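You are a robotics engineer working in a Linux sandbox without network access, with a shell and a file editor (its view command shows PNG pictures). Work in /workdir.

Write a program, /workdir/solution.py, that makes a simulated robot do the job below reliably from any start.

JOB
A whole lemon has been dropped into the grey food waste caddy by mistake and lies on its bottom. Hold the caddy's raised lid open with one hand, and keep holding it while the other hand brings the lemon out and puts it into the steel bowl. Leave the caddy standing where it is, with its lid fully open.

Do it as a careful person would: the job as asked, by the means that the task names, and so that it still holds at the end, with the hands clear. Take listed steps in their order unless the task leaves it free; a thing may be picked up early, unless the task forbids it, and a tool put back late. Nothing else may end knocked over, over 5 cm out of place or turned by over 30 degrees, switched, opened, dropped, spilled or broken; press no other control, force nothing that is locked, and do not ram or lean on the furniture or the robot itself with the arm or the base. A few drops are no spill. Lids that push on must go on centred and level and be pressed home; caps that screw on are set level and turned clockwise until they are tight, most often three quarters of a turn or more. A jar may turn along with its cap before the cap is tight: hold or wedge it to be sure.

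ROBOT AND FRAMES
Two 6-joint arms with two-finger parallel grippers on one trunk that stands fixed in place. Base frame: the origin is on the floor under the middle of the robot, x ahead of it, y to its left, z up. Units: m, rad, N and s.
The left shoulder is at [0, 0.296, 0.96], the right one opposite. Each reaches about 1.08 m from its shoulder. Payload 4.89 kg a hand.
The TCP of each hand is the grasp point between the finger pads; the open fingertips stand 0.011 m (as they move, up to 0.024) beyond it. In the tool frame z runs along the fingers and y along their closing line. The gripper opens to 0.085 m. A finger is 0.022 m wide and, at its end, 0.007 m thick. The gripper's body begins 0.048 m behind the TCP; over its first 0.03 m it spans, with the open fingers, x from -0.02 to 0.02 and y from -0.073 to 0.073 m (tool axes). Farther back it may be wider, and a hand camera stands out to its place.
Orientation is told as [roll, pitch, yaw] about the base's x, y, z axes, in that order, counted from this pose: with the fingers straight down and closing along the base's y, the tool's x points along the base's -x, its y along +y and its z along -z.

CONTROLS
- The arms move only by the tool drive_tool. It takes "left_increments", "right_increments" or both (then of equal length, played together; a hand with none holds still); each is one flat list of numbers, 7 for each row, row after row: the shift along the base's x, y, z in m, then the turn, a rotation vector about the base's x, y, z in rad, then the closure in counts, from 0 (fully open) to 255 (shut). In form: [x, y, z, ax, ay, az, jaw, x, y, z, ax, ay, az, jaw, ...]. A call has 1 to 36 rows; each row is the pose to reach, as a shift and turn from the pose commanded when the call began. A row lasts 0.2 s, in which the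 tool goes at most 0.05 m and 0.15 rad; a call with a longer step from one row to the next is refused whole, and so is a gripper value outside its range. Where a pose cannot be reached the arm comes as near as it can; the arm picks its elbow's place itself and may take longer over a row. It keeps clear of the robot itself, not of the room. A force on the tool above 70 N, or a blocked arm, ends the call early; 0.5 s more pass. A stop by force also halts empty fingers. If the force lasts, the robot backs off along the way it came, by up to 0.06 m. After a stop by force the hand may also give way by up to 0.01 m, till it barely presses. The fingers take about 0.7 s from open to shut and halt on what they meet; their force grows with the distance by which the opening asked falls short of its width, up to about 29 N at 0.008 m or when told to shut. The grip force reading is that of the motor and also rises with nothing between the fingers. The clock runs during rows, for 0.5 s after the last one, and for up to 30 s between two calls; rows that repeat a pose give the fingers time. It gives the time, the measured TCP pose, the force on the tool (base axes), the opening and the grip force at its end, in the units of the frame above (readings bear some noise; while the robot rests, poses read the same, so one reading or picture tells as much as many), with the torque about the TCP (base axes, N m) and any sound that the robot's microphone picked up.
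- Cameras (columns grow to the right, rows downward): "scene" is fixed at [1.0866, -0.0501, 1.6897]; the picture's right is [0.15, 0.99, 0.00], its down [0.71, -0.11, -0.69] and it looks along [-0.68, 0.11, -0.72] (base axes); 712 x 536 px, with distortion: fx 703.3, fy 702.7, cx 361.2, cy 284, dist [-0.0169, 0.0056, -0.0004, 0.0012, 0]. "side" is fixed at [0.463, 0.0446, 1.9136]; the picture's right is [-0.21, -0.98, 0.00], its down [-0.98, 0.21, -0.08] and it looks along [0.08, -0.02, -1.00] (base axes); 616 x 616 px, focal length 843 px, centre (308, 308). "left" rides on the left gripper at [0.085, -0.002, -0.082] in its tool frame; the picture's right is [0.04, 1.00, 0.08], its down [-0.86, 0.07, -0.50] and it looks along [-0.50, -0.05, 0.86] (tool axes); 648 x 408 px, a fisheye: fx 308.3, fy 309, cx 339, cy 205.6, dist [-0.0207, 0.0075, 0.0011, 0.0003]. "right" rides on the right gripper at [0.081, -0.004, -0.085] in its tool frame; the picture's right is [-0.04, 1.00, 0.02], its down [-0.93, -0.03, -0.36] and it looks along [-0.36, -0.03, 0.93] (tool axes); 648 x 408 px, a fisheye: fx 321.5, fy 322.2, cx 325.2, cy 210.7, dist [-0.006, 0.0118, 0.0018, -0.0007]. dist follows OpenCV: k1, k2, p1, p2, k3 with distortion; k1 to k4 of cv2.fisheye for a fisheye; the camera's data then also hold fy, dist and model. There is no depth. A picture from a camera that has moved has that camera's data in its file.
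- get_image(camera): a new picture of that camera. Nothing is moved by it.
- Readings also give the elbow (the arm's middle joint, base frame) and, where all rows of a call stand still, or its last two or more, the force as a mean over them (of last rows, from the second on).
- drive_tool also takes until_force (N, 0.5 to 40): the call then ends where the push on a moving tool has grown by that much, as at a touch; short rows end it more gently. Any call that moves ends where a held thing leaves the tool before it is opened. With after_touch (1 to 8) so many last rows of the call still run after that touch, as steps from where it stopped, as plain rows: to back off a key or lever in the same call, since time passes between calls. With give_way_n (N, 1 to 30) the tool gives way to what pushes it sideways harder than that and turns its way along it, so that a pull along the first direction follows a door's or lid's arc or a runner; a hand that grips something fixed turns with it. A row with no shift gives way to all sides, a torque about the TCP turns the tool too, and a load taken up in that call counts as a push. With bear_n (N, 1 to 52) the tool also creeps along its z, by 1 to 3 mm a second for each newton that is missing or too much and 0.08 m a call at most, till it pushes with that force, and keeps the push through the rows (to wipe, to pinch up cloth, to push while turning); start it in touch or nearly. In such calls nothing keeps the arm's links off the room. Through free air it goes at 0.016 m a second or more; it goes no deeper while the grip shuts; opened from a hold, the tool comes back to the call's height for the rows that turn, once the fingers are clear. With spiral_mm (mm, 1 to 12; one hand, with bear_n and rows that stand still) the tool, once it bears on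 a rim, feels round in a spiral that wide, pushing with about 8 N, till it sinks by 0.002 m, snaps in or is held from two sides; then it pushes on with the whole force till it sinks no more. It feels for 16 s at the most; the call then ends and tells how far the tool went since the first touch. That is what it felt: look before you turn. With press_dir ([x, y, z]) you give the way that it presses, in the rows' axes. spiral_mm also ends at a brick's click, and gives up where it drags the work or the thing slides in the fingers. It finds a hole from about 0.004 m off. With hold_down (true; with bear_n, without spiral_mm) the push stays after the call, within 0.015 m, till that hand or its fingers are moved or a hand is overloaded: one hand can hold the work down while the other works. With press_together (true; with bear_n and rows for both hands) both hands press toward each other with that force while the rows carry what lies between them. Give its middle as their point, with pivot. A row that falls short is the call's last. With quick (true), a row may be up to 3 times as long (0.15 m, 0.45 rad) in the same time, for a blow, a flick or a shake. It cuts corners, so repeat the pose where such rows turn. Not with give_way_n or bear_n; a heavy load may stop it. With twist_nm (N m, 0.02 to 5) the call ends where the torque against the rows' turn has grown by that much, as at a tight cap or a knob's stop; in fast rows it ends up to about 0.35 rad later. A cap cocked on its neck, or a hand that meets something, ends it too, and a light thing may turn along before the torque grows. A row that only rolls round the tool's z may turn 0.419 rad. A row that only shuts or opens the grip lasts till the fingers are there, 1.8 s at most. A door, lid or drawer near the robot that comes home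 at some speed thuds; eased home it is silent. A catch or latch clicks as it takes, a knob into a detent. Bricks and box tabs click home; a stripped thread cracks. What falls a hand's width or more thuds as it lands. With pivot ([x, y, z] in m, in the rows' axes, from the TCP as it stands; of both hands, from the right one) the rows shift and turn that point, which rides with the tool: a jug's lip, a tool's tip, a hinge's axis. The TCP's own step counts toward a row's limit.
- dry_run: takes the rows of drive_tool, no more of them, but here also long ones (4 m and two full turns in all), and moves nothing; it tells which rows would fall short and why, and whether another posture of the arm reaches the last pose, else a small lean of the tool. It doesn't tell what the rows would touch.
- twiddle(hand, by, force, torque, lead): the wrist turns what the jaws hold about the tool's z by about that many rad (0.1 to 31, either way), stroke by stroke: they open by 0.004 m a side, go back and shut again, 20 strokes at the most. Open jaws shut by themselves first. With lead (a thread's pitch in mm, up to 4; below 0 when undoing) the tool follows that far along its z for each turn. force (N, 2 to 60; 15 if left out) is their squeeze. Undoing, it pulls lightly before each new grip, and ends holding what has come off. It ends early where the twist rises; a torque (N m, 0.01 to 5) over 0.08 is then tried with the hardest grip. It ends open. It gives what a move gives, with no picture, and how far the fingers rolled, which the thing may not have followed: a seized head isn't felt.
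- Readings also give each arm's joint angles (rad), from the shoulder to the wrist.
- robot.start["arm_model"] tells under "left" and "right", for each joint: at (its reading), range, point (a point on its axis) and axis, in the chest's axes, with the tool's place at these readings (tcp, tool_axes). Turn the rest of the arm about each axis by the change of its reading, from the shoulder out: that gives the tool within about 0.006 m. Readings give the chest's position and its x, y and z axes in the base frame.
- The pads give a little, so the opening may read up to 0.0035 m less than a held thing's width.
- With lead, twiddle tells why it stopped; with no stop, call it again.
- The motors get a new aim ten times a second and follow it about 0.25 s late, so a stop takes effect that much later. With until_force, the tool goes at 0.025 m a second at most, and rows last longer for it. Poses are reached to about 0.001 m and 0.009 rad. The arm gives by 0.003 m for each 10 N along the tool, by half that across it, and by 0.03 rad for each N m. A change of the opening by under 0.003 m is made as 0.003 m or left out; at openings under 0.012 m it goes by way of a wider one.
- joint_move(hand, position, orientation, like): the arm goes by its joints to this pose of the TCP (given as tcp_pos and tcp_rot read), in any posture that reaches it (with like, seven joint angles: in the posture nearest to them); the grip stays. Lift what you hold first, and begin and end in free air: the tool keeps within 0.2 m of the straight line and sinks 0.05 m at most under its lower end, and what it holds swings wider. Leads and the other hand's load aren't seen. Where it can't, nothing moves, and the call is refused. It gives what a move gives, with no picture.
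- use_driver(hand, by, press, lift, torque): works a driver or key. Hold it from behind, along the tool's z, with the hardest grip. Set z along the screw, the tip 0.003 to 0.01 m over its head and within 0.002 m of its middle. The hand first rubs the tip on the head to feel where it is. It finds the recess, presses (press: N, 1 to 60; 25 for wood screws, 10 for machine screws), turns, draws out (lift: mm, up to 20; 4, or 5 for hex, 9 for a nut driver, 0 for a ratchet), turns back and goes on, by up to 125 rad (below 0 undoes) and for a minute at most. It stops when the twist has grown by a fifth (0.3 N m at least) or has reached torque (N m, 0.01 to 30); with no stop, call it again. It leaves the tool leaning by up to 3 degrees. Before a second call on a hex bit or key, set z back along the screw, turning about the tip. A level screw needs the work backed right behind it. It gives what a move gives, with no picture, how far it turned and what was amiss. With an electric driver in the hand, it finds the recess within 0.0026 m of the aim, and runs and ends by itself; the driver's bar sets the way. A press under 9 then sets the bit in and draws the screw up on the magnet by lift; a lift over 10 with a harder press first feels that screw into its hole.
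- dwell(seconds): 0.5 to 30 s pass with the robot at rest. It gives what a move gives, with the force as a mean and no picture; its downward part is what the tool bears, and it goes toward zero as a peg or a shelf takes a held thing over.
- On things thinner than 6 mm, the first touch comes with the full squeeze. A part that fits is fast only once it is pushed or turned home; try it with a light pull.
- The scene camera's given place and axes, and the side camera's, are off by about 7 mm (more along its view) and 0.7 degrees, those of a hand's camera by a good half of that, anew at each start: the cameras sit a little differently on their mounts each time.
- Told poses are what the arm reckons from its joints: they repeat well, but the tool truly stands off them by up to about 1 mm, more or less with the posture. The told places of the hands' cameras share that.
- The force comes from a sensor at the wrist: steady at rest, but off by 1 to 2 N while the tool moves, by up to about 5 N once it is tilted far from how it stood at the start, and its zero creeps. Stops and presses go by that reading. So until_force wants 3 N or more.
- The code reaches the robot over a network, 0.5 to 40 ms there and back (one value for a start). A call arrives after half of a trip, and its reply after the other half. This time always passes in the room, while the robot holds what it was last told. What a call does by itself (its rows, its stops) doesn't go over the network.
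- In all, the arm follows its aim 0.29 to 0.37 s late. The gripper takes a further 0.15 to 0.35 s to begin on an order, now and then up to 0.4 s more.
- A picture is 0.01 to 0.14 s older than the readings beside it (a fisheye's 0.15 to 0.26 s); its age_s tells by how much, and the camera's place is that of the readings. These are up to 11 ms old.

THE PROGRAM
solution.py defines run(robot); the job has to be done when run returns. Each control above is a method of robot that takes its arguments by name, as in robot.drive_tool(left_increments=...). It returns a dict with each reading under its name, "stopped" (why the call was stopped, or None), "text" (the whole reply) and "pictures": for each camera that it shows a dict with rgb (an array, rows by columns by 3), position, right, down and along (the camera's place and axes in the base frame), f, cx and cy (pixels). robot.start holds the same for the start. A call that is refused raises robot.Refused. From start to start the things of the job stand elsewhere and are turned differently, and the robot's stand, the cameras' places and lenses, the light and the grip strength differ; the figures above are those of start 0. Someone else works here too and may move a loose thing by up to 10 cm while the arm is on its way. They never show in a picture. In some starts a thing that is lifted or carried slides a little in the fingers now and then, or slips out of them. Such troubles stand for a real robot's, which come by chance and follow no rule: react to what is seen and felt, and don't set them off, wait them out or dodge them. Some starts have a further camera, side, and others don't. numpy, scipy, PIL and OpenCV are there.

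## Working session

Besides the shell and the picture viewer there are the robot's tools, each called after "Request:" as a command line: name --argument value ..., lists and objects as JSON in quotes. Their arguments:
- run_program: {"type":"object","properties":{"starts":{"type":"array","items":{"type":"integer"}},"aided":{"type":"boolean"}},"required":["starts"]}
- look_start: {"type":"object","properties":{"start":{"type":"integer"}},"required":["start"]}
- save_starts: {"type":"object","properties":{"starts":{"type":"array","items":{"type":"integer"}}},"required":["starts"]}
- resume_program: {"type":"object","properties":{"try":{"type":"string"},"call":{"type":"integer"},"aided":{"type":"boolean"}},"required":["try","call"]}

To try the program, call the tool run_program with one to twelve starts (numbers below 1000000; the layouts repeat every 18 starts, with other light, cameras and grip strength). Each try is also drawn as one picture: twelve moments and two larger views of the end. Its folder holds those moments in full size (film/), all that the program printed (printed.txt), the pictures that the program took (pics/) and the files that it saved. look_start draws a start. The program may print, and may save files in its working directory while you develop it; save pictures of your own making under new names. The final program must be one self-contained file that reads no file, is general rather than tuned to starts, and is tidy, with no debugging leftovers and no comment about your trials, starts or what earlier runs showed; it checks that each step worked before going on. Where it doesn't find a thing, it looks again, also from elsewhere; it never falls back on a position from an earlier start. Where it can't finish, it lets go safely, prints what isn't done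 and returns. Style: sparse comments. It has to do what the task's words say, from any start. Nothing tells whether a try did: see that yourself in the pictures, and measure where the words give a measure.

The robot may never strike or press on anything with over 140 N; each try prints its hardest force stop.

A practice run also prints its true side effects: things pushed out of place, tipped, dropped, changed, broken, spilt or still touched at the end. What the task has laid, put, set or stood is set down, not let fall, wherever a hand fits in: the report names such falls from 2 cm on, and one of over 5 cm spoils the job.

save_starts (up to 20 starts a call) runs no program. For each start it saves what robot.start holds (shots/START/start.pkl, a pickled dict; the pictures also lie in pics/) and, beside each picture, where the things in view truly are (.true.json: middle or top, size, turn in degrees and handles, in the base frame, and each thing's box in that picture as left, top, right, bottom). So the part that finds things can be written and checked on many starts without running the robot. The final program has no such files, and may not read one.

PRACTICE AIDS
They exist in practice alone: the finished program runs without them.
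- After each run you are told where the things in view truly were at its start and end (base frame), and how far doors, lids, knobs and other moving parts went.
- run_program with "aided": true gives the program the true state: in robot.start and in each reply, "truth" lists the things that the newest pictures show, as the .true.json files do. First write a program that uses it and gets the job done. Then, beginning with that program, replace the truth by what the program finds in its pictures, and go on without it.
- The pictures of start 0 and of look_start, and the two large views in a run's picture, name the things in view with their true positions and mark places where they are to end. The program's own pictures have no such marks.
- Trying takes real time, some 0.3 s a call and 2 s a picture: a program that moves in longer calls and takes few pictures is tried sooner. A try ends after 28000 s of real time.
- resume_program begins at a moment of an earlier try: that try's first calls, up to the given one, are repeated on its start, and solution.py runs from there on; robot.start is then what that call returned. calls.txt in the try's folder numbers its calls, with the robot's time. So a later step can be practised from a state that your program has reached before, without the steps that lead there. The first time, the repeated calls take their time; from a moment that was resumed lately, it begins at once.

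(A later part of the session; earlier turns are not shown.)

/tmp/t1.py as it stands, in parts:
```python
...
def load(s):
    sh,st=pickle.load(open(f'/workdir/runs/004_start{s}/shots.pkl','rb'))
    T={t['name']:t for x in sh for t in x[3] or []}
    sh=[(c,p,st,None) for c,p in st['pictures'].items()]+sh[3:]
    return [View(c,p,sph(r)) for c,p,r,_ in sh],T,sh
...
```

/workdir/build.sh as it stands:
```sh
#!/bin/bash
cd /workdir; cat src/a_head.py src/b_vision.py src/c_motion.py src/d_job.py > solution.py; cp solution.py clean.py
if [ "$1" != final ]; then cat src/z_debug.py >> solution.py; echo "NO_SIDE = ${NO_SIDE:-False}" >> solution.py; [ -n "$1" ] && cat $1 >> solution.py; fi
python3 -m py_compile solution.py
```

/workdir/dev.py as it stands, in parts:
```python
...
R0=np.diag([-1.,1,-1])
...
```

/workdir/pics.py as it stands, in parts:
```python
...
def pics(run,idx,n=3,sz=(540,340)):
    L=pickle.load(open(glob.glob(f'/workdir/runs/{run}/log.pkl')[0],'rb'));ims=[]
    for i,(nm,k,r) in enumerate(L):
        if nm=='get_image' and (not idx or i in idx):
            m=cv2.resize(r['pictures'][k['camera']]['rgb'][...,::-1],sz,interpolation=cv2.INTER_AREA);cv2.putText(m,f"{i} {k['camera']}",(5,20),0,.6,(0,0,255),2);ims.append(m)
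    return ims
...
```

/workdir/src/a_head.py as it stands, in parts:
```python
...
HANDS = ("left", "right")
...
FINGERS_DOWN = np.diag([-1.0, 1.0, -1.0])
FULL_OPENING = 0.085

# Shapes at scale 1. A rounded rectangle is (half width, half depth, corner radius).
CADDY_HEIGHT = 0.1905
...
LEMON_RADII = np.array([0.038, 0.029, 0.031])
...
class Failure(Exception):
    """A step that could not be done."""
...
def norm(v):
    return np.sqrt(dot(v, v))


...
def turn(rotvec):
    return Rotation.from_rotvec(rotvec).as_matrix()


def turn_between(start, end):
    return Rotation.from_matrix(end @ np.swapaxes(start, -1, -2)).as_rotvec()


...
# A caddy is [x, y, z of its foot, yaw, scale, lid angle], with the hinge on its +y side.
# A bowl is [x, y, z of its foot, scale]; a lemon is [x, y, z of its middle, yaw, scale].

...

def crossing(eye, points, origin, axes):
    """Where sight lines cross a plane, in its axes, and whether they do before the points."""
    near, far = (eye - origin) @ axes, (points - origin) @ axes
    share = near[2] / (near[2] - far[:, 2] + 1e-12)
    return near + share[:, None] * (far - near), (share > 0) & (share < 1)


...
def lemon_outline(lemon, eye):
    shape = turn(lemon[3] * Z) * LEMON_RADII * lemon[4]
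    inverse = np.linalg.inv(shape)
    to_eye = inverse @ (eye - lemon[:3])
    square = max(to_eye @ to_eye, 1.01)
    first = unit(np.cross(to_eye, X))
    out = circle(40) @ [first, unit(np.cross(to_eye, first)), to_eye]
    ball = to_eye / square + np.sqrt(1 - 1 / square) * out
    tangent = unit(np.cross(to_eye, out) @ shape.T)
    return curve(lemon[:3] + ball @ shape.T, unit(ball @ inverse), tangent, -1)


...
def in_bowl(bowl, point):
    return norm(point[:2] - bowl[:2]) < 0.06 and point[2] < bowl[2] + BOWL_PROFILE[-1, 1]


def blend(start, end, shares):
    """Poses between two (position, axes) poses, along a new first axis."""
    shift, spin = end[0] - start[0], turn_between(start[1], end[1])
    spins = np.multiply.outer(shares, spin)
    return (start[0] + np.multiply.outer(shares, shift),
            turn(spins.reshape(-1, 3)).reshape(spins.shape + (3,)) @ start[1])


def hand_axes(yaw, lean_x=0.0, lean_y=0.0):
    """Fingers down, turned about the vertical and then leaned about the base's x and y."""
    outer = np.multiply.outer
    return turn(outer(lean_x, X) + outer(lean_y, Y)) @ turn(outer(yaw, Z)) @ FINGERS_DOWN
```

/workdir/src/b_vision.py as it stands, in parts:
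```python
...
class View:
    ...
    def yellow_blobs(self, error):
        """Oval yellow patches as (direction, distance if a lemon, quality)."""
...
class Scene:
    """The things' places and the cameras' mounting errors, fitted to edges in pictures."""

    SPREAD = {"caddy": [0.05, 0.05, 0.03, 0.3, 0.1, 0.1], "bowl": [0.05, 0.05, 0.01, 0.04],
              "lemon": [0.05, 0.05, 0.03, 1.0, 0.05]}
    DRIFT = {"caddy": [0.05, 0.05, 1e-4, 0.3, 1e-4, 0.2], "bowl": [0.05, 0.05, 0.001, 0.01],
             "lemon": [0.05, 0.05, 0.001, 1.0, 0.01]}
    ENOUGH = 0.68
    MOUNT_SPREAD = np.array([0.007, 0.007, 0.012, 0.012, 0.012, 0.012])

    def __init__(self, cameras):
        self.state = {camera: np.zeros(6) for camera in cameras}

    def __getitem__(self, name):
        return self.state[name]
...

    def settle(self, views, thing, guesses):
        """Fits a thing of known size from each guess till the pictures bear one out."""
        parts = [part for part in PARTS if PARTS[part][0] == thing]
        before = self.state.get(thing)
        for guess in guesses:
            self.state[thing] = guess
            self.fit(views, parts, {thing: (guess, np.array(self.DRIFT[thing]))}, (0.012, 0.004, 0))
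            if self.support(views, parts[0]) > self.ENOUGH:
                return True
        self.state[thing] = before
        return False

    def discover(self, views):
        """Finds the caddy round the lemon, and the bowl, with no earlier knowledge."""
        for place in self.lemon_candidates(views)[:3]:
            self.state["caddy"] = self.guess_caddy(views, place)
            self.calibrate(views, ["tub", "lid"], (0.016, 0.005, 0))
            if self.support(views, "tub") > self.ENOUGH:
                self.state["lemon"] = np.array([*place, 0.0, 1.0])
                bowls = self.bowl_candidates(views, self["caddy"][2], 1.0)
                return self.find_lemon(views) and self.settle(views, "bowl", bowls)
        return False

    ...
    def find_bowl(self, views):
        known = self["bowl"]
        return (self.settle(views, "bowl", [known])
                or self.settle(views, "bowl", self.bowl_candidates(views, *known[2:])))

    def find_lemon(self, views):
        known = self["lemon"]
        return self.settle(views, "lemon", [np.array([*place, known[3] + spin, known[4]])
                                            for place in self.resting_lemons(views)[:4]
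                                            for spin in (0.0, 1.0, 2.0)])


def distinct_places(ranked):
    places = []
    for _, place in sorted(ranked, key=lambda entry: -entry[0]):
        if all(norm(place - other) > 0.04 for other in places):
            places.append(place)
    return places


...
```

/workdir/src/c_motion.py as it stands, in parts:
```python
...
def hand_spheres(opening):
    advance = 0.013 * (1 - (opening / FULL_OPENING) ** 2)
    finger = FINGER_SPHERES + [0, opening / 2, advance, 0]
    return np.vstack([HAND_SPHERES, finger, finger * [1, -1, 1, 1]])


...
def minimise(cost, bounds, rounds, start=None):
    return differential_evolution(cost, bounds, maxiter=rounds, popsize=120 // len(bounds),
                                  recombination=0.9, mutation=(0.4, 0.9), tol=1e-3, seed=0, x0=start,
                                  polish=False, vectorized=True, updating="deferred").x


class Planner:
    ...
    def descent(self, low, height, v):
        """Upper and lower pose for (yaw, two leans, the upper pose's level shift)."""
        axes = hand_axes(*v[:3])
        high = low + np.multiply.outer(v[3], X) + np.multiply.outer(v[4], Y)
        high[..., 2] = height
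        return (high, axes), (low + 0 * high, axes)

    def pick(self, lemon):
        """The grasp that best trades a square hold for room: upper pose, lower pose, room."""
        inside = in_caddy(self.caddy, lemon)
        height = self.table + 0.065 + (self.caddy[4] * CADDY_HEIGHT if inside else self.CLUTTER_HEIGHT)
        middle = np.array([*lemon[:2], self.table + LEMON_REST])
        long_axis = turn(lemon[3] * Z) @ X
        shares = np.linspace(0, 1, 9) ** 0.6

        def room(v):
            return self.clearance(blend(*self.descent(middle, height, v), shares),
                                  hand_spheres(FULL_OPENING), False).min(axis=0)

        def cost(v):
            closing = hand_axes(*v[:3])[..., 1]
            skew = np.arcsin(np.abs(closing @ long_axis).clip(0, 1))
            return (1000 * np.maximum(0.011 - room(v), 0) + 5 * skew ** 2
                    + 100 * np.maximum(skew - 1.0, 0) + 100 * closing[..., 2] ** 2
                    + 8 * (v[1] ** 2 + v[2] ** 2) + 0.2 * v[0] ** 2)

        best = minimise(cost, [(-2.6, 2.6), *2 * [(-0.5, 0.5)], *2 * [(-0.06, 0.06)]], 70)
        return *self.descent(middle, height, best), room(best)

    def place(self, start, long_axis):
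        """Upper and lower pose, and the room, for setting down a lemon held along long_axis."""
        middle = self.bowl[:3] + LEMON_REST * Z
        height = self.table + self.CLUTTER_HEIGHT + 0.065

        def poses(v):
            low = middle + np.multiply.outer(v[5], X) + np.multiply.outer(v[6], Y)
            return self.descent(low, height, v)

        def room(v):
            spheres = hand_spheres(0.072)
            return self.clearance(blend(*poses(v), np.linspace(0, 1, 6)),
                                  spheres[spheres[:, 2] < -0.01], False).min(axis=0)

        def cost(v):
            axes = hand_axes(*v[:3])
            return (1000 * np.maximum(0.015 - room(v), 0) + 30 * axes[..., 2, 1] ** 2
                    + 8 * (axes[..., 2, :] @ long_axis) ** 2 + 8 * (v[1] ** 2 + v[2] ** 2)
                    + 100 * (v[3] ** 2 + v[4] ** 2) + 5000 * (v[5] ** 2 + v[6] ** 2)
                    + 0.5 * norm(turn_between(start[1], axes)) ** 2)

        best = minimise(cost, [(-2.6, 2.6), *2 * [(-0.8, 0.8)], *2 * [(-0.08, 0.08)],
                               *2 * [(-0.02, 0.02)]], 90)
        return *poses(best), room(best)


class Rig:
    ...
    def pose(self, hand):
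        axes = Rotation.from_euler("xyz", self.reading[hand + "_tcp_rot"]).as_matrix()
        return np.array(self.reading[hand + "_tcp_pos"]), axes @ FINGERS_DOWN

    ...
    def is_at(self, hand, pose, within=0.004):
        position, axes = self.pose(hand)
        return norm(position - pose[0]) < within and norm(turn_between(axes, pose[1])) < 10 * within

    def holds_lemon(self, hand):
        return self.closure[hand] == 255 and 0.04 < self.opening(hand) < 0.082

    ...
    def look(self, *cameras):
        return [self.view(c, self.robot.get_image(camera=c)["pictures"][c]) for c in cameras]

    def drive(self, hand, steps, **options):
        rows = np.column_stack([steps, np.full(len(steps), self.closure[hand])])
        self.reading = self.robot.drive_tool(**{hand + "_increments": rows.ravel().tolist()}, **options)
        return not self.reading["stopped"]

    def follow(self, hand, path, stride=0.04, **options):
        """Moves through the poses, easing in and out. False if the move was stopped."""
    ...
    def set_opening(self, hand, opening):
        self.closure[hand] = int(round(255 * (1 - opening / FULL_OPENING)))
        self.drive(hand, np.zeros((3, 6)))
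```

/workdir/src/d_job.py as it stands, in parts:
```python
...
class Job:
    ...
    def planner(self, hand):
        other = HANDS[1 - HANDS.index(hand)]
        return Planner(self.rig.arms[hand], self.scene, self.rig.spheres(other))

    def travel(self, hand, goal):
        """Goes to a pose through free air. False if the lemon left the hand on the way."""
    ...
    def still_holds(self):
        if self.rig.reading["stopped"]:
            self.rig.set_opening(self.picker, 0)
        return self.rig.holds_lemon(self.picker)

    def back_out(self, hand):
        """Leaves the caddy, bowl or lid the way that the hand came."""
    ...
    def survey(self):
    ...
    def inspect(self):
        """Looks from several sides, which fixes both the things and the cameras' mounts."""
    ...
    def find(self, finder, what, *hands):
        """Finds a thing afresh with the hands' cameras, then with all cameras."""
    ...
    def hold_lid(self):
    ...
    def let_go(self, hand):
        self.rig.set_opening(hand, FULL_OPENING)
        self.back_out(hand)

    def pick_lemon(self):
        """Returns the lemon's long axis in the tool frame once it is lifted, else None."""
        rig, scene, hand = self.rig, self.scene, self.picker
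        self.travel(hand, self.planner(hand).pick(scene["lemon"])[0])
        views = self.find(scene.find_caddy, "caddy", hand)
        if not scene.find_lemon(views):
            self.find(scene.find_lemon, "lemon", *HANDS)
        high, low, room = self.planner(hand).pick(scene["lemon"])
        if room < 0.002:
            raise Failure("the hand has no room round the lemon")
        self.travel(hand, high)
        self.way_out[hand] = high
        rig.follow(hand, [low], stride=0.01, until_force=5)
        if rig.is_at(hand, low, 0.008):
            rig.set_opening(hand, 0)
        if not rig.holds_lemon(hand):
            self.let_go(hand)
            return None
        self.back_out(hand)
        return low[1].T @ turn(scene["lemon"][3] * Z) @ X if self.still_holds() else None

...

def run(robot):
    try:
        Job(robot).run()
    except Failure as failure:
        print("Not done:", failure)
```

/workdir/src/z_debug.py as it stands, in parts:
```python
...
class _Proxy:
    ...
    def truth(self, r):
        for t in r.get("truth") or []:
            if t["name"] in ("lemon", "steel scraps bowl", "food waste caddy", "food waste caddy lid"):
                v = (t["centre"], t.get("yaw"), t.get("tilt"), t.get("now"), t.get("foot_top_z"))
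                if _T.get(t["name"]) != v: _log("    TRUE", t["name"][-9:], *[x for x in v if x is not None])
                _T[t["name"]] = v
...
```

View /tmp/a.jpg

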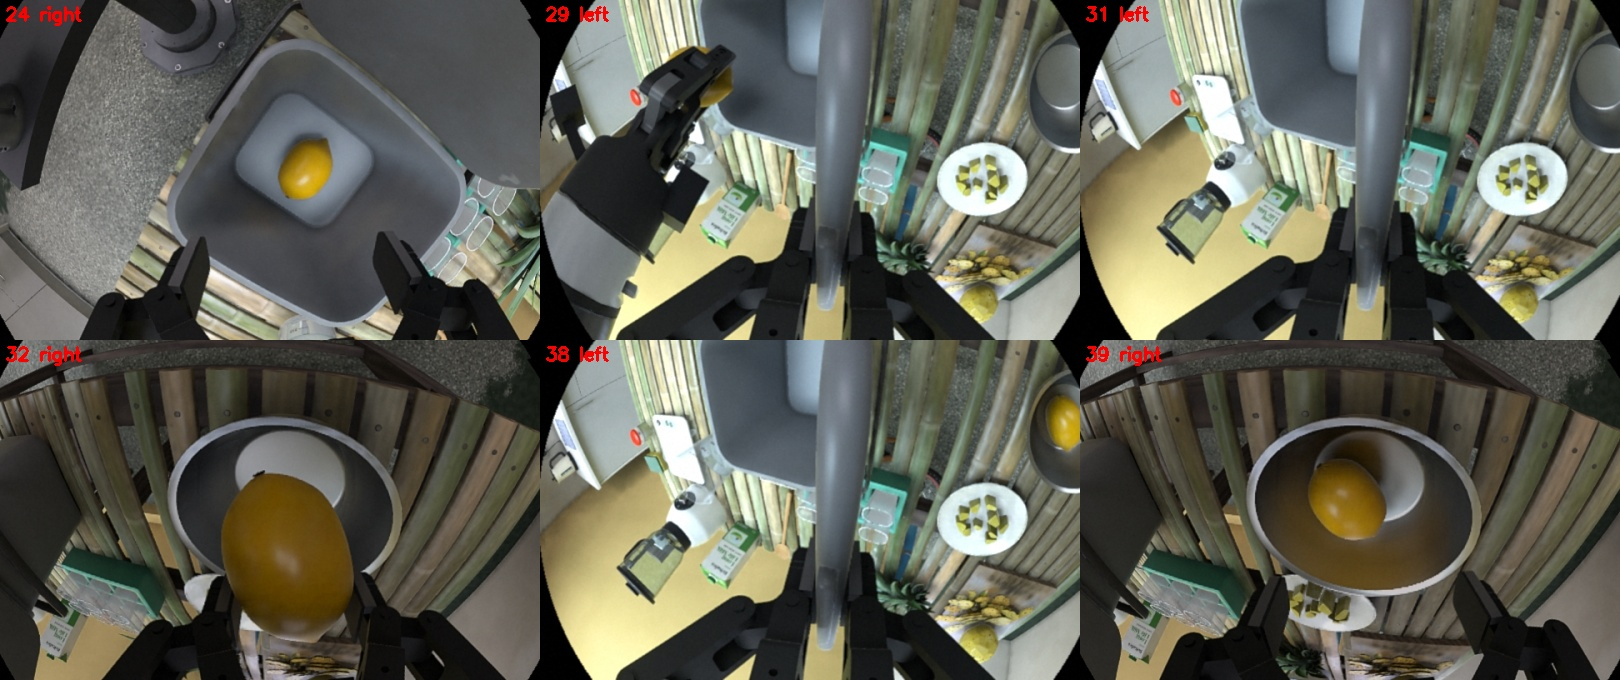

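```bash
cd /workdir; python3 - <<'E'
def sub(p,*pairs):
    s=open(p).read()
    for a,b in pairs:
        assert a in s,(p,a); s=s.replace(a,b)
    open(p,'w').write(s)
sub('src/a_head.py',("a lemon is [x, y, z of its middle, yaw, scale].","a lemon is [x, y, z of its middle, yaw, scale, pitch]."),
("    shape = turn(lemon[3] * Z) * LEMON_RADII * lemon[4]","    shape = lemon_axes(lemon) * LEMON_RADII * lemon[4]"),
("def crossing(","def lemon_axes(lemon):\n    return turn(lemon[3] * Z) @ turn(lemon[5] * Y)\n\n\ndef crossing("),
("FULL_OPENING = 0.085\n","FULL_OPENING = 0.085\nRELEASE_OPENING = 0.075\n"))
sub('src/b_vision.py',("0.03, 1.0, 0.05]}","0.03, 1.0, 0.05, 0.01]}"),("0.001, 1.0, 0.01]}","0.001, 1.0, 0.01, 0.01]}"),
("np.array([*place, 0.0, 1.0])","np.array([*place, 0.0, 1.0, 0.0])"),("known[3] + spin, known[4]])","known[3] + spin, known[4], 0.0])"),
("def settle(self, views, thing, guesses):","def settle(self, views, thing, guesses, drift=None):"),
("        for guess in guesses:\n","        drift = np.array(drift or self.DRIFT[thing])\n        for guess in guesses:\n"),("(guess, np.array(self.DRIFT[thing]))","(guess, drift)"),
('''

def distinct_places''','''
    def find_held_lemon(self, views, tcp):
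        known = self["lemon"]
        eye = views[0].eye(self[views[0].camera])
        places = [eye + distance * ray for ray, distance, _ in
                  views[0].yellow_blobs(self[views[0].camera])]
        guesses = [np.array([*place, known[3] + spin, known[4], 0.0]) for place in (*places, tcp)
                   if norm(place - tcp) < 0.04 for spin in (0.0, 0.7, -0.7, 1.6)]
        return self.settle(views, "lemon", guesses, [0.02, 0.02, 0.02, 1.0, 1e-4, 0.3])


def distinct_places'''))
sub('src/c_motion.py',("def pick(self, lemon):","def pick(self, start, lemon):"),
("            closing = hand_axes(*v[:3])[..., 1]\n","            axes = hand_axes(*v[:3])\n            closing = axes[..., 1]\n"),
("+ 8 * (v[1] ** 2 + v[2] ** 2) + 0.2 * v[0] ** 2)","+ 8 * (v[1] ** 2 + v[2] ** 2) + 100 * (v[3] ** 2 + v[4] ** 2) + 0.3 * v[0] ** 2\n                    + 0.4 * norm(turn_between(start[1], axes)))"),
("        best = minimise(cost, [(-2.6, 2.6), *2 * [(-0.5, 0.5)], *2 * [(-0.06, 0.06)]], 70)\n",
"        sectors = [(-2.6, -1.5), (-1.7, 0.0), (0.0, 1.7), (1.5, 2.6)]\n        best = min((minimise(cost, [yaws, *2 * [(-0.45, 0.45)], *2 * [(-0.05, 0.05)]], 35)\n                    for yaws in sectors), key=cost)\n"),
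("hand_spheres(0.072)","hand_spheres(RELEASE_OPENING)"),
("def place(self, start, long_axis):","def place(self, start, offset, long_axis):"),
("for setting down a lemon held along long_axis.","for setting down a lemon held like this."),
("            return self.descent(low, height, v)\n","            return self.descent(low - hand_axes(*v[:3]) @ offset, height, v)\n"))
s=open('src/d_job.py').read()
a=s.index("    def pick_lemon");b=s.index("def run(robot)")
s=s[:a]+'''    def lemon_shift(self, planned):
        """How far the lemon now lies from where a grasp was planned for it."""
        if not self.scene.find_lemon(self.rig.look(self.picker)):
            return np.inf
        change = self.scene["lemon"] - planned
        return max(norm(change[:2]), 0.02 * abs(np.sin(change[3])))

    def reach_lemon(self):
        """Brings the open fingers round the lemon. False if it moved or the hand was stopped."""
        rig, scene, hand = self.rig, self.scene, self.picker
        caddy, lemon = scene["caddy"], scene["lemon"]
        high, low, room = self.planner(hand).pick(rig.pose(hand), lemon)
        if room < 0.002:
            raise Failure("the hand has no room round the lemon")
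        self.travel(hand, high)
        if not scene.find_lemon(self.find(scene.find_caddy, "caddy", hand)):
            self.find(scene.find_lemon, "lemon", *HANDS)
        if max(norm(scene["caddy"][:2] - caddy[:2]), norm(scene["lemon"][:2] - lemon[:2])) > 0.0025:
            return False
        self.way_out[hand] = high
        for goal in (blend(low, high, 0.055 / norm(high[0] - low[0])), low):
            rig.follow(hand, [goal], stride=0.01, until_force=5)
            if not rig.is_at(hand, goal) or self.lemon_shift(lemon) > 0.005:
                self.back_out(hand)
                return False
        return True

    def pick_lemon(self):
        rig, hand = self.rig, self.picker
        if not self.reach_lemon():
            return False
        rig.set_opening(hand, 0)
        if not rig.holds_lemon(hand):
            self.let_go(hand)
            return False
        self.back_out(hand)
        return self.still_holds()

    def hold_on_lemon(self, views):
        """The held lemon's middle and long axis in the tool frame."""
        position, axes = self.rig.pose(self.picker)
        if not self.scene.find_held_lemon(views, position):
            return np.zeros(3), X
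        lemon = self.scene["lemon"]
        return (lemon[:3] - position) @ axes, lemon_axes(lemon)[:, 0] @ axes

    def place_lemon(self):
        rig, scene, hand = self.rig, self.scene, self.picker
        hold = self.hold_on_lemon(rig.look(hand))
        scene.find_bowl(rig.look(self.holder, *rig.fixed_cameras))
        for _ in range(4):
            planned = scene["bowl"]
            high, low, room = self.planner(hand).place(rig.pose(hand), *hold)
            if room < 0.002:
                raise Failure("the arm has no room over the bowl")
            if not self.travel(hand, high):
                return
            hold = self.hold_on_lemon(self.find(scene.find_bowl, "bowl", hand, self.holder)[:1])
            if norm(scene["bowl"][:3] - planned[:3]) < 0.005:
                self.way_out[hand] = high
                rig.follow(hand, [blend(low, high, 0.25)], stride=0.02)
                rig.follow(hand, [(low[0] - 0.008 * Z, low[1])], stride=0.004, until_force=4)
                rig.set_opening(hand, RELEASE_OPENING)
                self.back_out(hand)
                return
        raise Failure("the bowl did not stay in one place")

    def run(self):
        rig, scene = self.rig, self.scene
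        home = {hand: rig.pose(hand) for hand in HANDS}
        self.survey()
        self.inspect()
        self.hold_lid()
        for _ in range(8):
            if self.pick_lemon():
                self.place_lemon()
            rig.set_opening(self.picker, FULL_OPENING)
            self.find(scene.find_lemon, "lemon", *HANDS)
            if in_bowl(scene["bowl"], scene["lemon"]):
                break
        self.travel(self.picker, home[self.picker])
        self.let_go(self.holder)
        self.find(scene.find_caddy, "caddy", *HANDS)
        self.travel(self.holder, home[self.holder])


'''+s[b:]
open('src/d_job.py','w').write(s)
E
cat > summ.py <<'E'
import sys,glob,pickle,numpy as np,re
from dev import *
for d in sorted(sum((glob.glob(f'/workdir/runs/{a}_start*') for a in sys.argv[1:]),[]),key=lambda d:int(d.split('start')[1])):
    try: L=pickle.load(open(d+'/log.pkl','rb'))
    except Exception as e: print(d,'no log');continue
    T={};ev=[];first={};lid=[];hold=[]
    for i,(nm,k,r) in enumerate(L):
        if nm in('drive_tool','start'): last=r
        if nm=='drive_tool':
            if 'right_increments' in k: jaw=k['right_increments'][-1]
            if r['stopped'] and 'changed by as much' not in r['stopped']: ev.append(f"{i}:STOP {r['stopped'][11:90]}")
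            elif r['stopped'] and jaw!=255: ev.append(f"{i}:touch")
        held=i>3 and jaw==255 and last['right_opening']>.04
        for t in r.get('truth') or []:
            n=t['name'];c=np.array(t['centre']);first.setdefault(n,c)
            if n=='food waste caddy lid': lid.append(t['now'])
            if n=='lemon' and held and nm=='drive_tool':
                R=Ro.from_euler('xyz',last['right_tcp_rot']).as_matrix()@R0
                hold.append('%d,%d,%d/%.1f'%(*np.round((c-last['right_tcp_pos'])@R*1000),last['right_opening']*1000))
            if n in('lemon','steel scraps bowl','food waste caddy') and n in T and np.linalg.norm(c-T[n])>(.006 if n=='lemon' else .003) and not(n=='lemon' and held):
                ev.append(f"{i}:{n[-5:]}{np.round((c-T[n])*1000).astype(int).tolist()}".replace(' ',''))
            T[n]=c
    mv=lambda n:round(np.linalg.norm(T[n]-first[n])*1000) if n in T else None
    print(d.split('/')[-1],'t',last['time_s'],'caddy',mv('food waste caddy'),'bowl',mv('steel scraps bowl'),'lid',lid and (min(lid),lid[-1]),'L-B',T and np.round((T['lemon']-T['steel scraps bowl'])*1000),'|',' '.join(hold[:2]+hold[-2:-1]),'|',*ev,open(d+'/printed.txt').read().strip()[-200:])
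E
./build.sh
```

```text
(no output)
```

Request:
run_program --starts '[0,1,2,3,4,5]' --aided true

```text
start 0: the program crashed; ended at 70 s after 31 calls; force stops 0; side effects: caddy lid is still touched; lemon is still touched; picture: runs/006_start0/film.png
truly, at the start (base frame, m): food waste caddy lid middle [0.645, -0.046, 1.098], turned to 108.0 degrees (shut 0.0, open 108.0); lemon middle [0.64, -0.167, 0.871], turned -92.0 degrees; steel scraps bowl middle [0.616, 0.217, 0.875], turned 7.0 degrees; food waste caddy handle middle [0.644, -0.08, 0.982], turned to -94.0 degrees (shut -94.0, open 94.0)
truly, at the end (base frame, m): food waste caddy lid middle [0.645, -0.046, 1.098], turned to 107.6 degrees (shut 0.0, open 108.0); lemon middle [0.64, -0.173, 1.076], turned -98.0 degrees; steel scraps bowl middle [0.616, 0.217, 0.875], turned 7.0 degrees; food waste caddy handle middle [0.644, -0.08, 0.982], turned to -94.0 degrees (shut -94.0, open 94.0); food waste caddy middle [0.64, -0.166, 0.926], turned -2.0 degrees; ice lolly mould middle [0.827, -0.159, 0.887], turned -92.0 degrees; ice lolly mould middle [0.83, -0.099, 0.887], turned -92.0 degrees; ice lolly mould middle [0.873, -0.161, 0.887], turned -92.0 degrees; ice lolly mould middle [0.832, -0.039, 0.887], turned -92.0 degrees; lolly stick middle [0.832, -0.243, 0.843], turned -92.0 degrees; ice lolly mould middle [0.876, -0.101, 0.887], turned -92.0 degrees; lolly mould stand middle [0.853, -0.1, 0.862], turned -92.0 degrees; lolly stick middle [0.833, -0.257, 0.843], turned -92.0 degrees; lolly stick middle [0.829, -0.272, 0.843], turned -93.0 degrees; small dish middle [0.831, -0.28, 0.844], turned -92.0 degrees; lolly stick middle [0.83, -0.287, 0.843], turned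 -91.0 degrees
truly, parts that move: food waste caddy lid turns from 0 (shut) to 108 (open) degrees: 108 at the start, 107.5 to 108 on the way, 107.6 at the end; food waste caddy handle turns from -94 (shut) to 94 (open) degrees: -94 at the start, -94 to -94 on the way, -94 at the end
Traceback (most recent call last):
  File "solution.py", line 1131, in run
    _run(_Proxy(robot))
    ~~~~^^^^^^^^^^^^^^^
  File "solution.py", line 1075, in run
    Job(robot).run()
    ~~~~~~~~~~~~~~^^
  File "solution.py", line 1062, in run
    self.place_lemon()
    ~~~~~~~~~~~~~~~~^^
  File "solution.py", line 1035, in place_lemon
    hold = self.hold_on_lemon(rig.look(hand))
  File "solution.py", line 1028, in hold_on_lemon
    if not self.scene.find_held_lemon(views, position):
           ~~~~~~~~~~~~~~~~~~~~~~~~~~^^^^^^^^^^^^^^^^^
  File "solution.py", line 588, in find_held_lemon
    return self.settle(views, "lemon", guesses, [0.02, 0.02, 0.02, 1.0, 1e-4, 0.3])
           ~~~~~~~~~~~^^^^^^^^^^^^^^^^^^^^^^^^^^^^^^^^^^^^^^^^^^^^^^^^^^^^^^^^^^^^^
  File "solution.py", line 1101, in g
    _log(f"  {name} {time.process_time()-t:.1f}s ->", _fmt(r), extra(self, *a) if extra else "")
                                                               ~~~~~^^^^^^^^^^
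TypeError: <lambda>() takes 4 positional arguments but 5 were given

start 1: the program crashed; ended at 97 s after 46 calls; force stops 0; side effects: caddy lid is still touched; lemon is still touched; picture: runs/006_start1/film.png
truly, at the start (base frame, m): food waste caddy lid middle [0.593, -0.053, 1.118], turned to 108.0 degrees (shut 0.0, open 108.0); lemon middle [0.595, -0.179, 0.881], turned -89.0 degrees; steel scraps bowl middle [0.522, 0.255, 0.885], turned 95.0 degrees; food waste caddy handle middle [0.594, -0.088, 0.997], turned to -94.0 degrees (shut -94.0, open 94.0); food waste caddy middle [0.595, -0.179, 0.94], turned 1.0 degrees
truly, at the end (base frame, m): food waste caddy lid middle [0.593, -0.051, 1.118], turned to 108.0 degrees (shut 0.0, open 108.0); lemon middle [0.585, -0.186, 1.092], turned -83.0 degrees; steel scraps bowl middle [0.522, 0.255, 0.885], turned 95.0 degrees; food waste caddy handle middle [0.593, -0.087, 0.997], turned to -94.0 degrees (shut -94.0, open 94.0); food waste caddy middle [0.595, -0.177, 0.94], turned 1.0 degrees; ice lolly mould middle [0.782, -0.161, 0.897], turned -89.0 degrees; ice lolly mould middle [0.781, -0.101, 0.897], turned -89.0 degrees; ice lolly mould middle [0.828, -0.16, 0.897], turned -89.0 degrees; ice lolly mould middle [0.78, -0.041, 0.897], turned -89.0 degrees; lolly stick middle [0.791, -0.243, 0.853], turned -89.0 degrees; ice lolly mould middle [0.827, -0.1, 0.897], turned -89.0 degrees; lolly mould stand middle [0.804, -0.1, 0.872], turned -89.0 degrees; lolly stick middle [0.793, -0.258, 0.853], turned -88.0 degrees; lolly stick middle [0.79, -0.273, 0.853], turned -90.0 degrees; small dish middle [0.792, -0.28, 0.854], turned -89.0 degrees; lolly stick middle [0.791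, -0.288, 0.853], turned -88.0 degrees
truly, parts that move: food waste caddy lid turns from 0 (shut) to 108 (open) degrees: 108 at the start, 108 to 108 on the way, 108 at the end; food waste caddy handle turns from -94 (shut) to 94 (open) degrees: -94 at the start, -94 to -94 on the way, -94 at the end
Traceback (most recent call last):
  File "solution.py", line 1131, in run
    _run(_Proxy(robot))
    ~~~~^^^^^^^^^^^^^^^
  File "solution.py", line 1075, in run
    Job(robot).run()
    ~~~~~~~~~~~~~~^^
  File "solution.py", line 1062, in run
    self.place_lemon()
    ~~~~~~~~~~~~~~~~^^
  File "solution.py", line 1035, in place_lemon
    hold = self.hold_on_lemon(rig.look(hand))
  File "solution.py", line 1028, in hold_on_lemon
    if not self.scene.find_held_lemon(views, position):
           ~~~~~~~~~~~~~~~~~~~~~~~~~~^^^^^^^^^^^^^^^^^
  File "solution.py", line 588, in find_held_lemon
    return self.settle(views, "lemon", guesses, [0.02, 0.02, 0.02, 1.0, 1e-4, 0.3])
           ~~~~~~~~~~~^^^^^^^^^^^^^^^^^^^^^^^^^^^^^^^^^^^^^^^^^^^^^^^^^^^^^^^^^^^^^
  File "solution.py", line 1101, in g
    _log(f"  {name} {time.process_time()-t:.1f}s ->", _fmt(r), extra(self, *a) if extra else "")
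                                                               ~~~~~^^^^^^^^^^
TypeError: <lambda>() takes 4 positional arguments but 5 were given

start 2: the program crashed; ended at 161 s after 69 calls; force stops 0; side effects: caddy lid is still touched; lemon is still touched; picture: runs/006_start2/film.png
truly, at the start (base frame, m): food waste caddy lid middle [0.678, -0.018, 1.142], turned to 108.0 degrees (shut 0.0, open 108.0); lemon middle [0.674, -0.158, 0.875], turned -92.0 degrees; steel scraps bowl middle [0.627, 0.228, 0.878], turned 107.0 degrees; food waste caddy handle middle [0.677, -0.058, 1.007], turned to -94.0 degrees (shut -94.0, open 94.0)
truly, at the end (base frame, m): food waste caddy lid middle [0.678, -0.016, 1.142], turned to 107.5 degrees (shut 0.0, open 108.0); lemon middle [0.661, -0.157, 1.108], turned -86.0 degrees; steel scraps bowl middle [0.627, 0.228, 0.878], turned 107.0 degrees; food waste caddy handle middle [0.677, -0.055, 1.007], turned to -94.0 degrees (shut -94.0, open 94.0); food waste caddy middle [0.675, -0.156, 0.943], turned -1.0 degrees; ice lolly mould middle [0.861, -0.149, 0.891], turned -92.0 degrees; ice lolly mould middle [0.863, -0.089, 0.891], turned -92.0 degrees; ice lolly mould middle [0.865, -0.029, 0.891], turned -92.0 degrees; ice lolly mould middle [0.907, -0.15, 0.891], turned -92.0 degrees; lolly stick middle [0.845, -0.257, 0.846], turned -68.0 degrees; ice lolly mould middle [0.909, -0.09, 0.891], turned -92.0 degrees; lolly mould stand middle [0.886, -0.089, 0.865], turned -92.0 degrees; lolly stick middle [0.852, -0.27, 0.846], turned -68.0 degrees; lolly stick middle [0.854, -0.285, 0.846], turned -69.0 degrees; small dish middle [0.858, -0.291, 0.847], turned -68.0 degrees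; ice lolly mould middle [0.911, -0.03, 0.891], turned -92.0 degrees
truly, parts that move: food waste caddy lid turns from 0 (shut) to 108 (open) degrees: 108 at the start, 107.4 to 108 on the way, 107.5 at the end; food waste caddy handle turns from -94 (shut) to 94 (open) degrees: -94 at the start, -94 to -94 on the way, -94 at the end
Traceback (most recent call last):
  File "solution.py", line 1131, in run
    _run(_Proxy(robot))
    ~~~~^^^^^^^^^^^^^^^
  File "solution.py", line 1075, in run
    Job(robot).run()
    ~~~~~~~~~~~~~~^^
  File "solution.py", line 1062, in run
    self.place_lemon()
    ~~~~~~~~~~~~~~~~^^
  File "solution.py", line 1035, in place_lemon
    hold = self.hold_on_lemon(rig.look(hand))
  File "solution.py", line 1028, in hold_on_lemon
    if not self.scene.find_held_lemon(views, position):
           ~~~~~~~~~~~~~~~~~~~~~~~~~~^^^^^^^^^^^^^^^^^
  File "solution.py", line 588, in find_held_lemon
    return self.settle(views, "lemon", guesses, [0.02, 0.02, 0.02, 1.0, 1e-4, 0.3])
           ~~~~~~~~~~~^^^^^^^^^^^^^^^^^^^^^^^^^^^^^^^^^^^^^^^^^^^^^^^^^^^^^^^^^^^^^
  File "solution.py", line 1101, in g
    _log(f"  {name} {time.process_time()-t:.1f}s ->", _fmt(r), extra(self, *a) if extra else "")
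                                                               ~~~~~^^^^^^^^^^
TypeError: <lambda>() takes 4 positional arguments but 5 were given

start 3: the program crashed; ended at 92 s after 41 calls; force stops 0; side effects: caddy lid is still touched; lemon is still touched; picture: runs/006_start3/film.png
truly, at the start (base frame, m): food waste caddy lid middle [0.678, 0.02, 1.146], turned to 108.0 degrees (shut 0.0, open 108.0); lemon middle [0.692, -0.119, 0.878], turned -84.0 degrees; steel scraps bowl middle [0.578, 0.211, 0.882], turned 101.0 degrees; food waste caddy handle middle [0.682, -0.019, 1.011], turned to -94.0 degrees (shut -94.0, open 94.0); food waste caddy middle [0.692, -0.119, 0.947], turned 6.0 degrees
truly, at the end (base frame, m): food waste caddy lid middle [0.678, 0.021, 1.146], turned to 108.0 degrees (shut 0.0, open 108.0); lemon middle [0.681, -0.126, 1.11], turned -77.0 degrees; steel scraps bowl middle [0.578, 0.211, 0.882], turned 101.0 degrees; food waste caddy handle middle [0.682, -0.018, 1.011], turned to -94.0 degrees (shut -94.0, open 94.0); food waste caddy middle [0.693, -0.118, 0.947], turned 6.0 degrees; ice lolly mould middle [0.877, -0.085, 0.894], turned -84.0 degrees; ice lolly mould middle [0.871, -0.025, 0.894], turned -84.0 degrees; ice lolly mould middle [0.864, 0.034, 0.894], turned -84.0 degrees; ice lolly mould middle [0.923, -0.08, 0.894], turned -84.0 degrees; ice lolly mould middle [0.916, -0.02, 0.894], turned -84.0 degrees; lolly stick middle [0.893, -0.167, 0.85], turned -84.0 degrees; lolly mould stand middle [0.894, -0.023, 0.869], turned -84.0 degrees; lolly stick middle [0.897, -0.181, 0.85], turned -84.0 degrees; lolly stick middle [0.895, -0.196, 0.85], turned -85.0 degrees; small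 dish middle [0.897, -0.203, 0.85], turned -84.0 degrees; lolly stick middle [0.898, -0.211, 0.85], turned -83.0 degrees
truly, parts that move: food waste caddy lid turns from 0 (shut) to 108 (open) degrees: 108 at the start, 107.9 to 108 on the way, 108 at the end; food waste caddy handle turns from -94 (shut) to 94 (open) degrees: -94 at the start, -94 to -94 on the way, -94 at the end
Traceback (most recent call last):
  File "solution.py", line 1131, in run
    _run(_Proxy(robot))
    ~~~~^^^^^^^^^^^^^^^
  File "solution.py", line 1075, in run
    Job(robot).run()
    ~~~~~~~~~~~~~~^^
  File "solution.py", line 1062, in run
    self.place_lemon()
    ~~~~~~~~~~~~~~~~^^
  File "solution.py", line 1035, in place_lemon
    hold = self.hold_on_lemon(rig.look(hand))
  File "solution.py", line 1028, in hold_on_lemon
    if not self.scene.find_held_lemon(views, position):
           ~~~~~~~~~~~~~~~~~~~~~~~~~~^^^^^^^^^^^^^^^^^
  File "solution.py", line 588, in find_held_lemon
    return self.settle(views, "lemon", guesses, [0.02, 0.02, 0.02, 1.0, 1e-4, 0.3])
           ~~~~~~~~~~~^^^^^^^^^^^^^^^^^^^^^^^^^^^^^^^^^^^^^^^^^^^^^^^^^^^^^^^^^^^^^
  File "solution.py", line 1101, in g
    _log(f"  {name} {time.process_time()-t:.1f}s ->", _fmt(r), extra(self, *a) if extra else "")
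                                                               ~~~~~^^^^^^^^^^
TypeError: <lambda>() takes 4 positional arguments but 5 were given

start 4: the program crashed; ended at 115 s after 51 calls; force stops 0; side effects: caddy lid is still touched; lemon is still touched; picture: runs/006_start4/film.png
truly, at the start (base frame, m): food waste caddy lid middle [0.609, 0.044, 1.105], turned to 108.0 degrees (shut 0.0, open 108.0); lemon middle [0.624, -0.082, 0.866], turned -83.0 degrees; steel scraps bowl middle [0.566, 0.397, 0.869], turned 21.0 degrees; food waste caddy handle middle [0.614, 0.009, 0.983], turned to -94.0 degrees (shut -94.0, open 94.0)
truly, at the end (base frame, m): food waste caddy lid middle [0.609, 0.044, 1.105], turned to 107.7 degrees (shut 0.0, open 108.0); lemon middle [0.613, -0.086, 1.08], turned -75.0 degrees; steel scraps bowl middle [0.566, 0.397, 0.869], turned 21.0 degrees; food waste caddy handle middle [0.613, 0.009, 0.983], turned to -94.0 degrees (shut -94.0, open 94.0); food waste caddy middle [0.624, -0.082, 0.925], turned 6.0 degrees; ice lolly mould middle [0.808, -0.046, 0.881], turned -83.0 degrees; ice lolly mould middle [0.801, 0.014, 0.881], turned -83.0 degrees; ice lolly mould middle [0.794, 0.073, 0.881], turned -83.0 degrees; ice lolly mould middle [0.854, -0.041, 0.881], turned -83.0 degrees; lolly stick middle [0.825, -0.128, 0.837], turned -83.0 degrees; ice lolly mould middle [0.847, 0.019, 0.881], turned -83.0 degrees; lolly mould stand middle [0.824, 0.016, 0.856], turned -83.0 degrees; lolly stick middle [0.829, -0.142, 0.837], turned -83.0 degrees; lolly stick middle [0.827, -0.157, 0.837], turned -84.0 degrees; small dish middle [0.829, -0.164, 0.838], turned -83.0 degrees; lolly stick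 middle [0.83, -0.172, 0.837], turned -82.0 degrees
truly, parts that move: food waste caddy lid turns from 0 (shut) to 108 (open) degrees: 108 at the start, 107.6 to 108 on the way, 107.7 at the end; food waste caddy handle turns from -94 (shut) to 94 (open) degrees: -94 at the start, -94 to -94 on the way, -94 at the end
Traceback (most recent call last):
  File "solution.py", line 1131, in run
    _run(_Proxy(robot))
    ~~~~^^^^^^^^^^^^^^^
  File "solution.py", line 1075, in run
    Job(robot).run()
    ~~~~~~~~~~~~~~^^
  File "solution.py", line 1062, in run
    self.place_lemon()
    ~~~~~~~~~~~~~~~~^^
  File "solution.py", line 1035, in place_lemon
    hold = self.hold_on_lemon(rig.look(hand))
  File "solution.py", line 1028, in hold_on_lemon
    if not self.scene.find_held_lemon(views, position):
           ~~~~~~~~~~~~~~~~~~~~~~~~~~^^^^^^^^^^^^^^^^^
  File "solution.py", line 588, in find_held_lemon
    return self.settle(views, "lemon", guesses, [0.02, 0.02, 0.02, 1.0, 1e-4, 0.3])
           ~~~~~~~~~~~^^^^^^^^^^^^^^^^^^^^^^^^^^^^^^^^^^^^^^^^^^^^^^^^^^^^^^^^^^^^^
  File "solution.py", line 1101, in g
    _log(f"  {name} {time.process_time()-t:.1f}s ->", _fmt(r), extra(self, *a) if extra else "")
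                                                               ~~~~~^^^^^^^^^^
TypeError: <lambda>() takes 4 positional arguments but 5 were given

start 5: the program ran to its end; ended at 230 s after 117 calls; force stops 0; side effects: none; picture: runs/006_start5/film.png
truly, at the start (base frame, m): food waste caddy lid middle [0.654, -0.101, 1.131], turned to 108.0 degrees (shut 0.0, open 108.0); lemon middle [0.639, -0.233, 0.879], turned -97.0 degrees; steel scraps bowl middle [0.627, 0.126, 0.883], turned -88.0 degrees; food waste caddy handle middle [0.65, -0.138, 1.003], turned to -94.0 degrees (shut -94.0, open 94.0)
truly, at the end (base frame, m): food waste caddy lid middle [0.654, -0.099, 1.131], turned to 108.0 degrees (shut 0.0, open 108.0); lemon middle [0.631, -0.235, 0.88], turned -93.0 degrees; steel scraps bowl middle [0.627, 0.126, 0.883], turned -88.0 degrees; food waste caddy handle middle [0.65, -0.136, 1.003], turned to -94.0 degrees (shut -94.0, open 94.0)
truly, parts that move: food waste caddy lid turns from 0 (shut) to 108 (open) degrees: 108 at the start, 107.6 to 108 on the way, 108 at the end; food waste caddy handle turns from -94 (shut) to 94 (open) degrees: -94 at the start, -94 to -94 on the way, -94 at the end
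```

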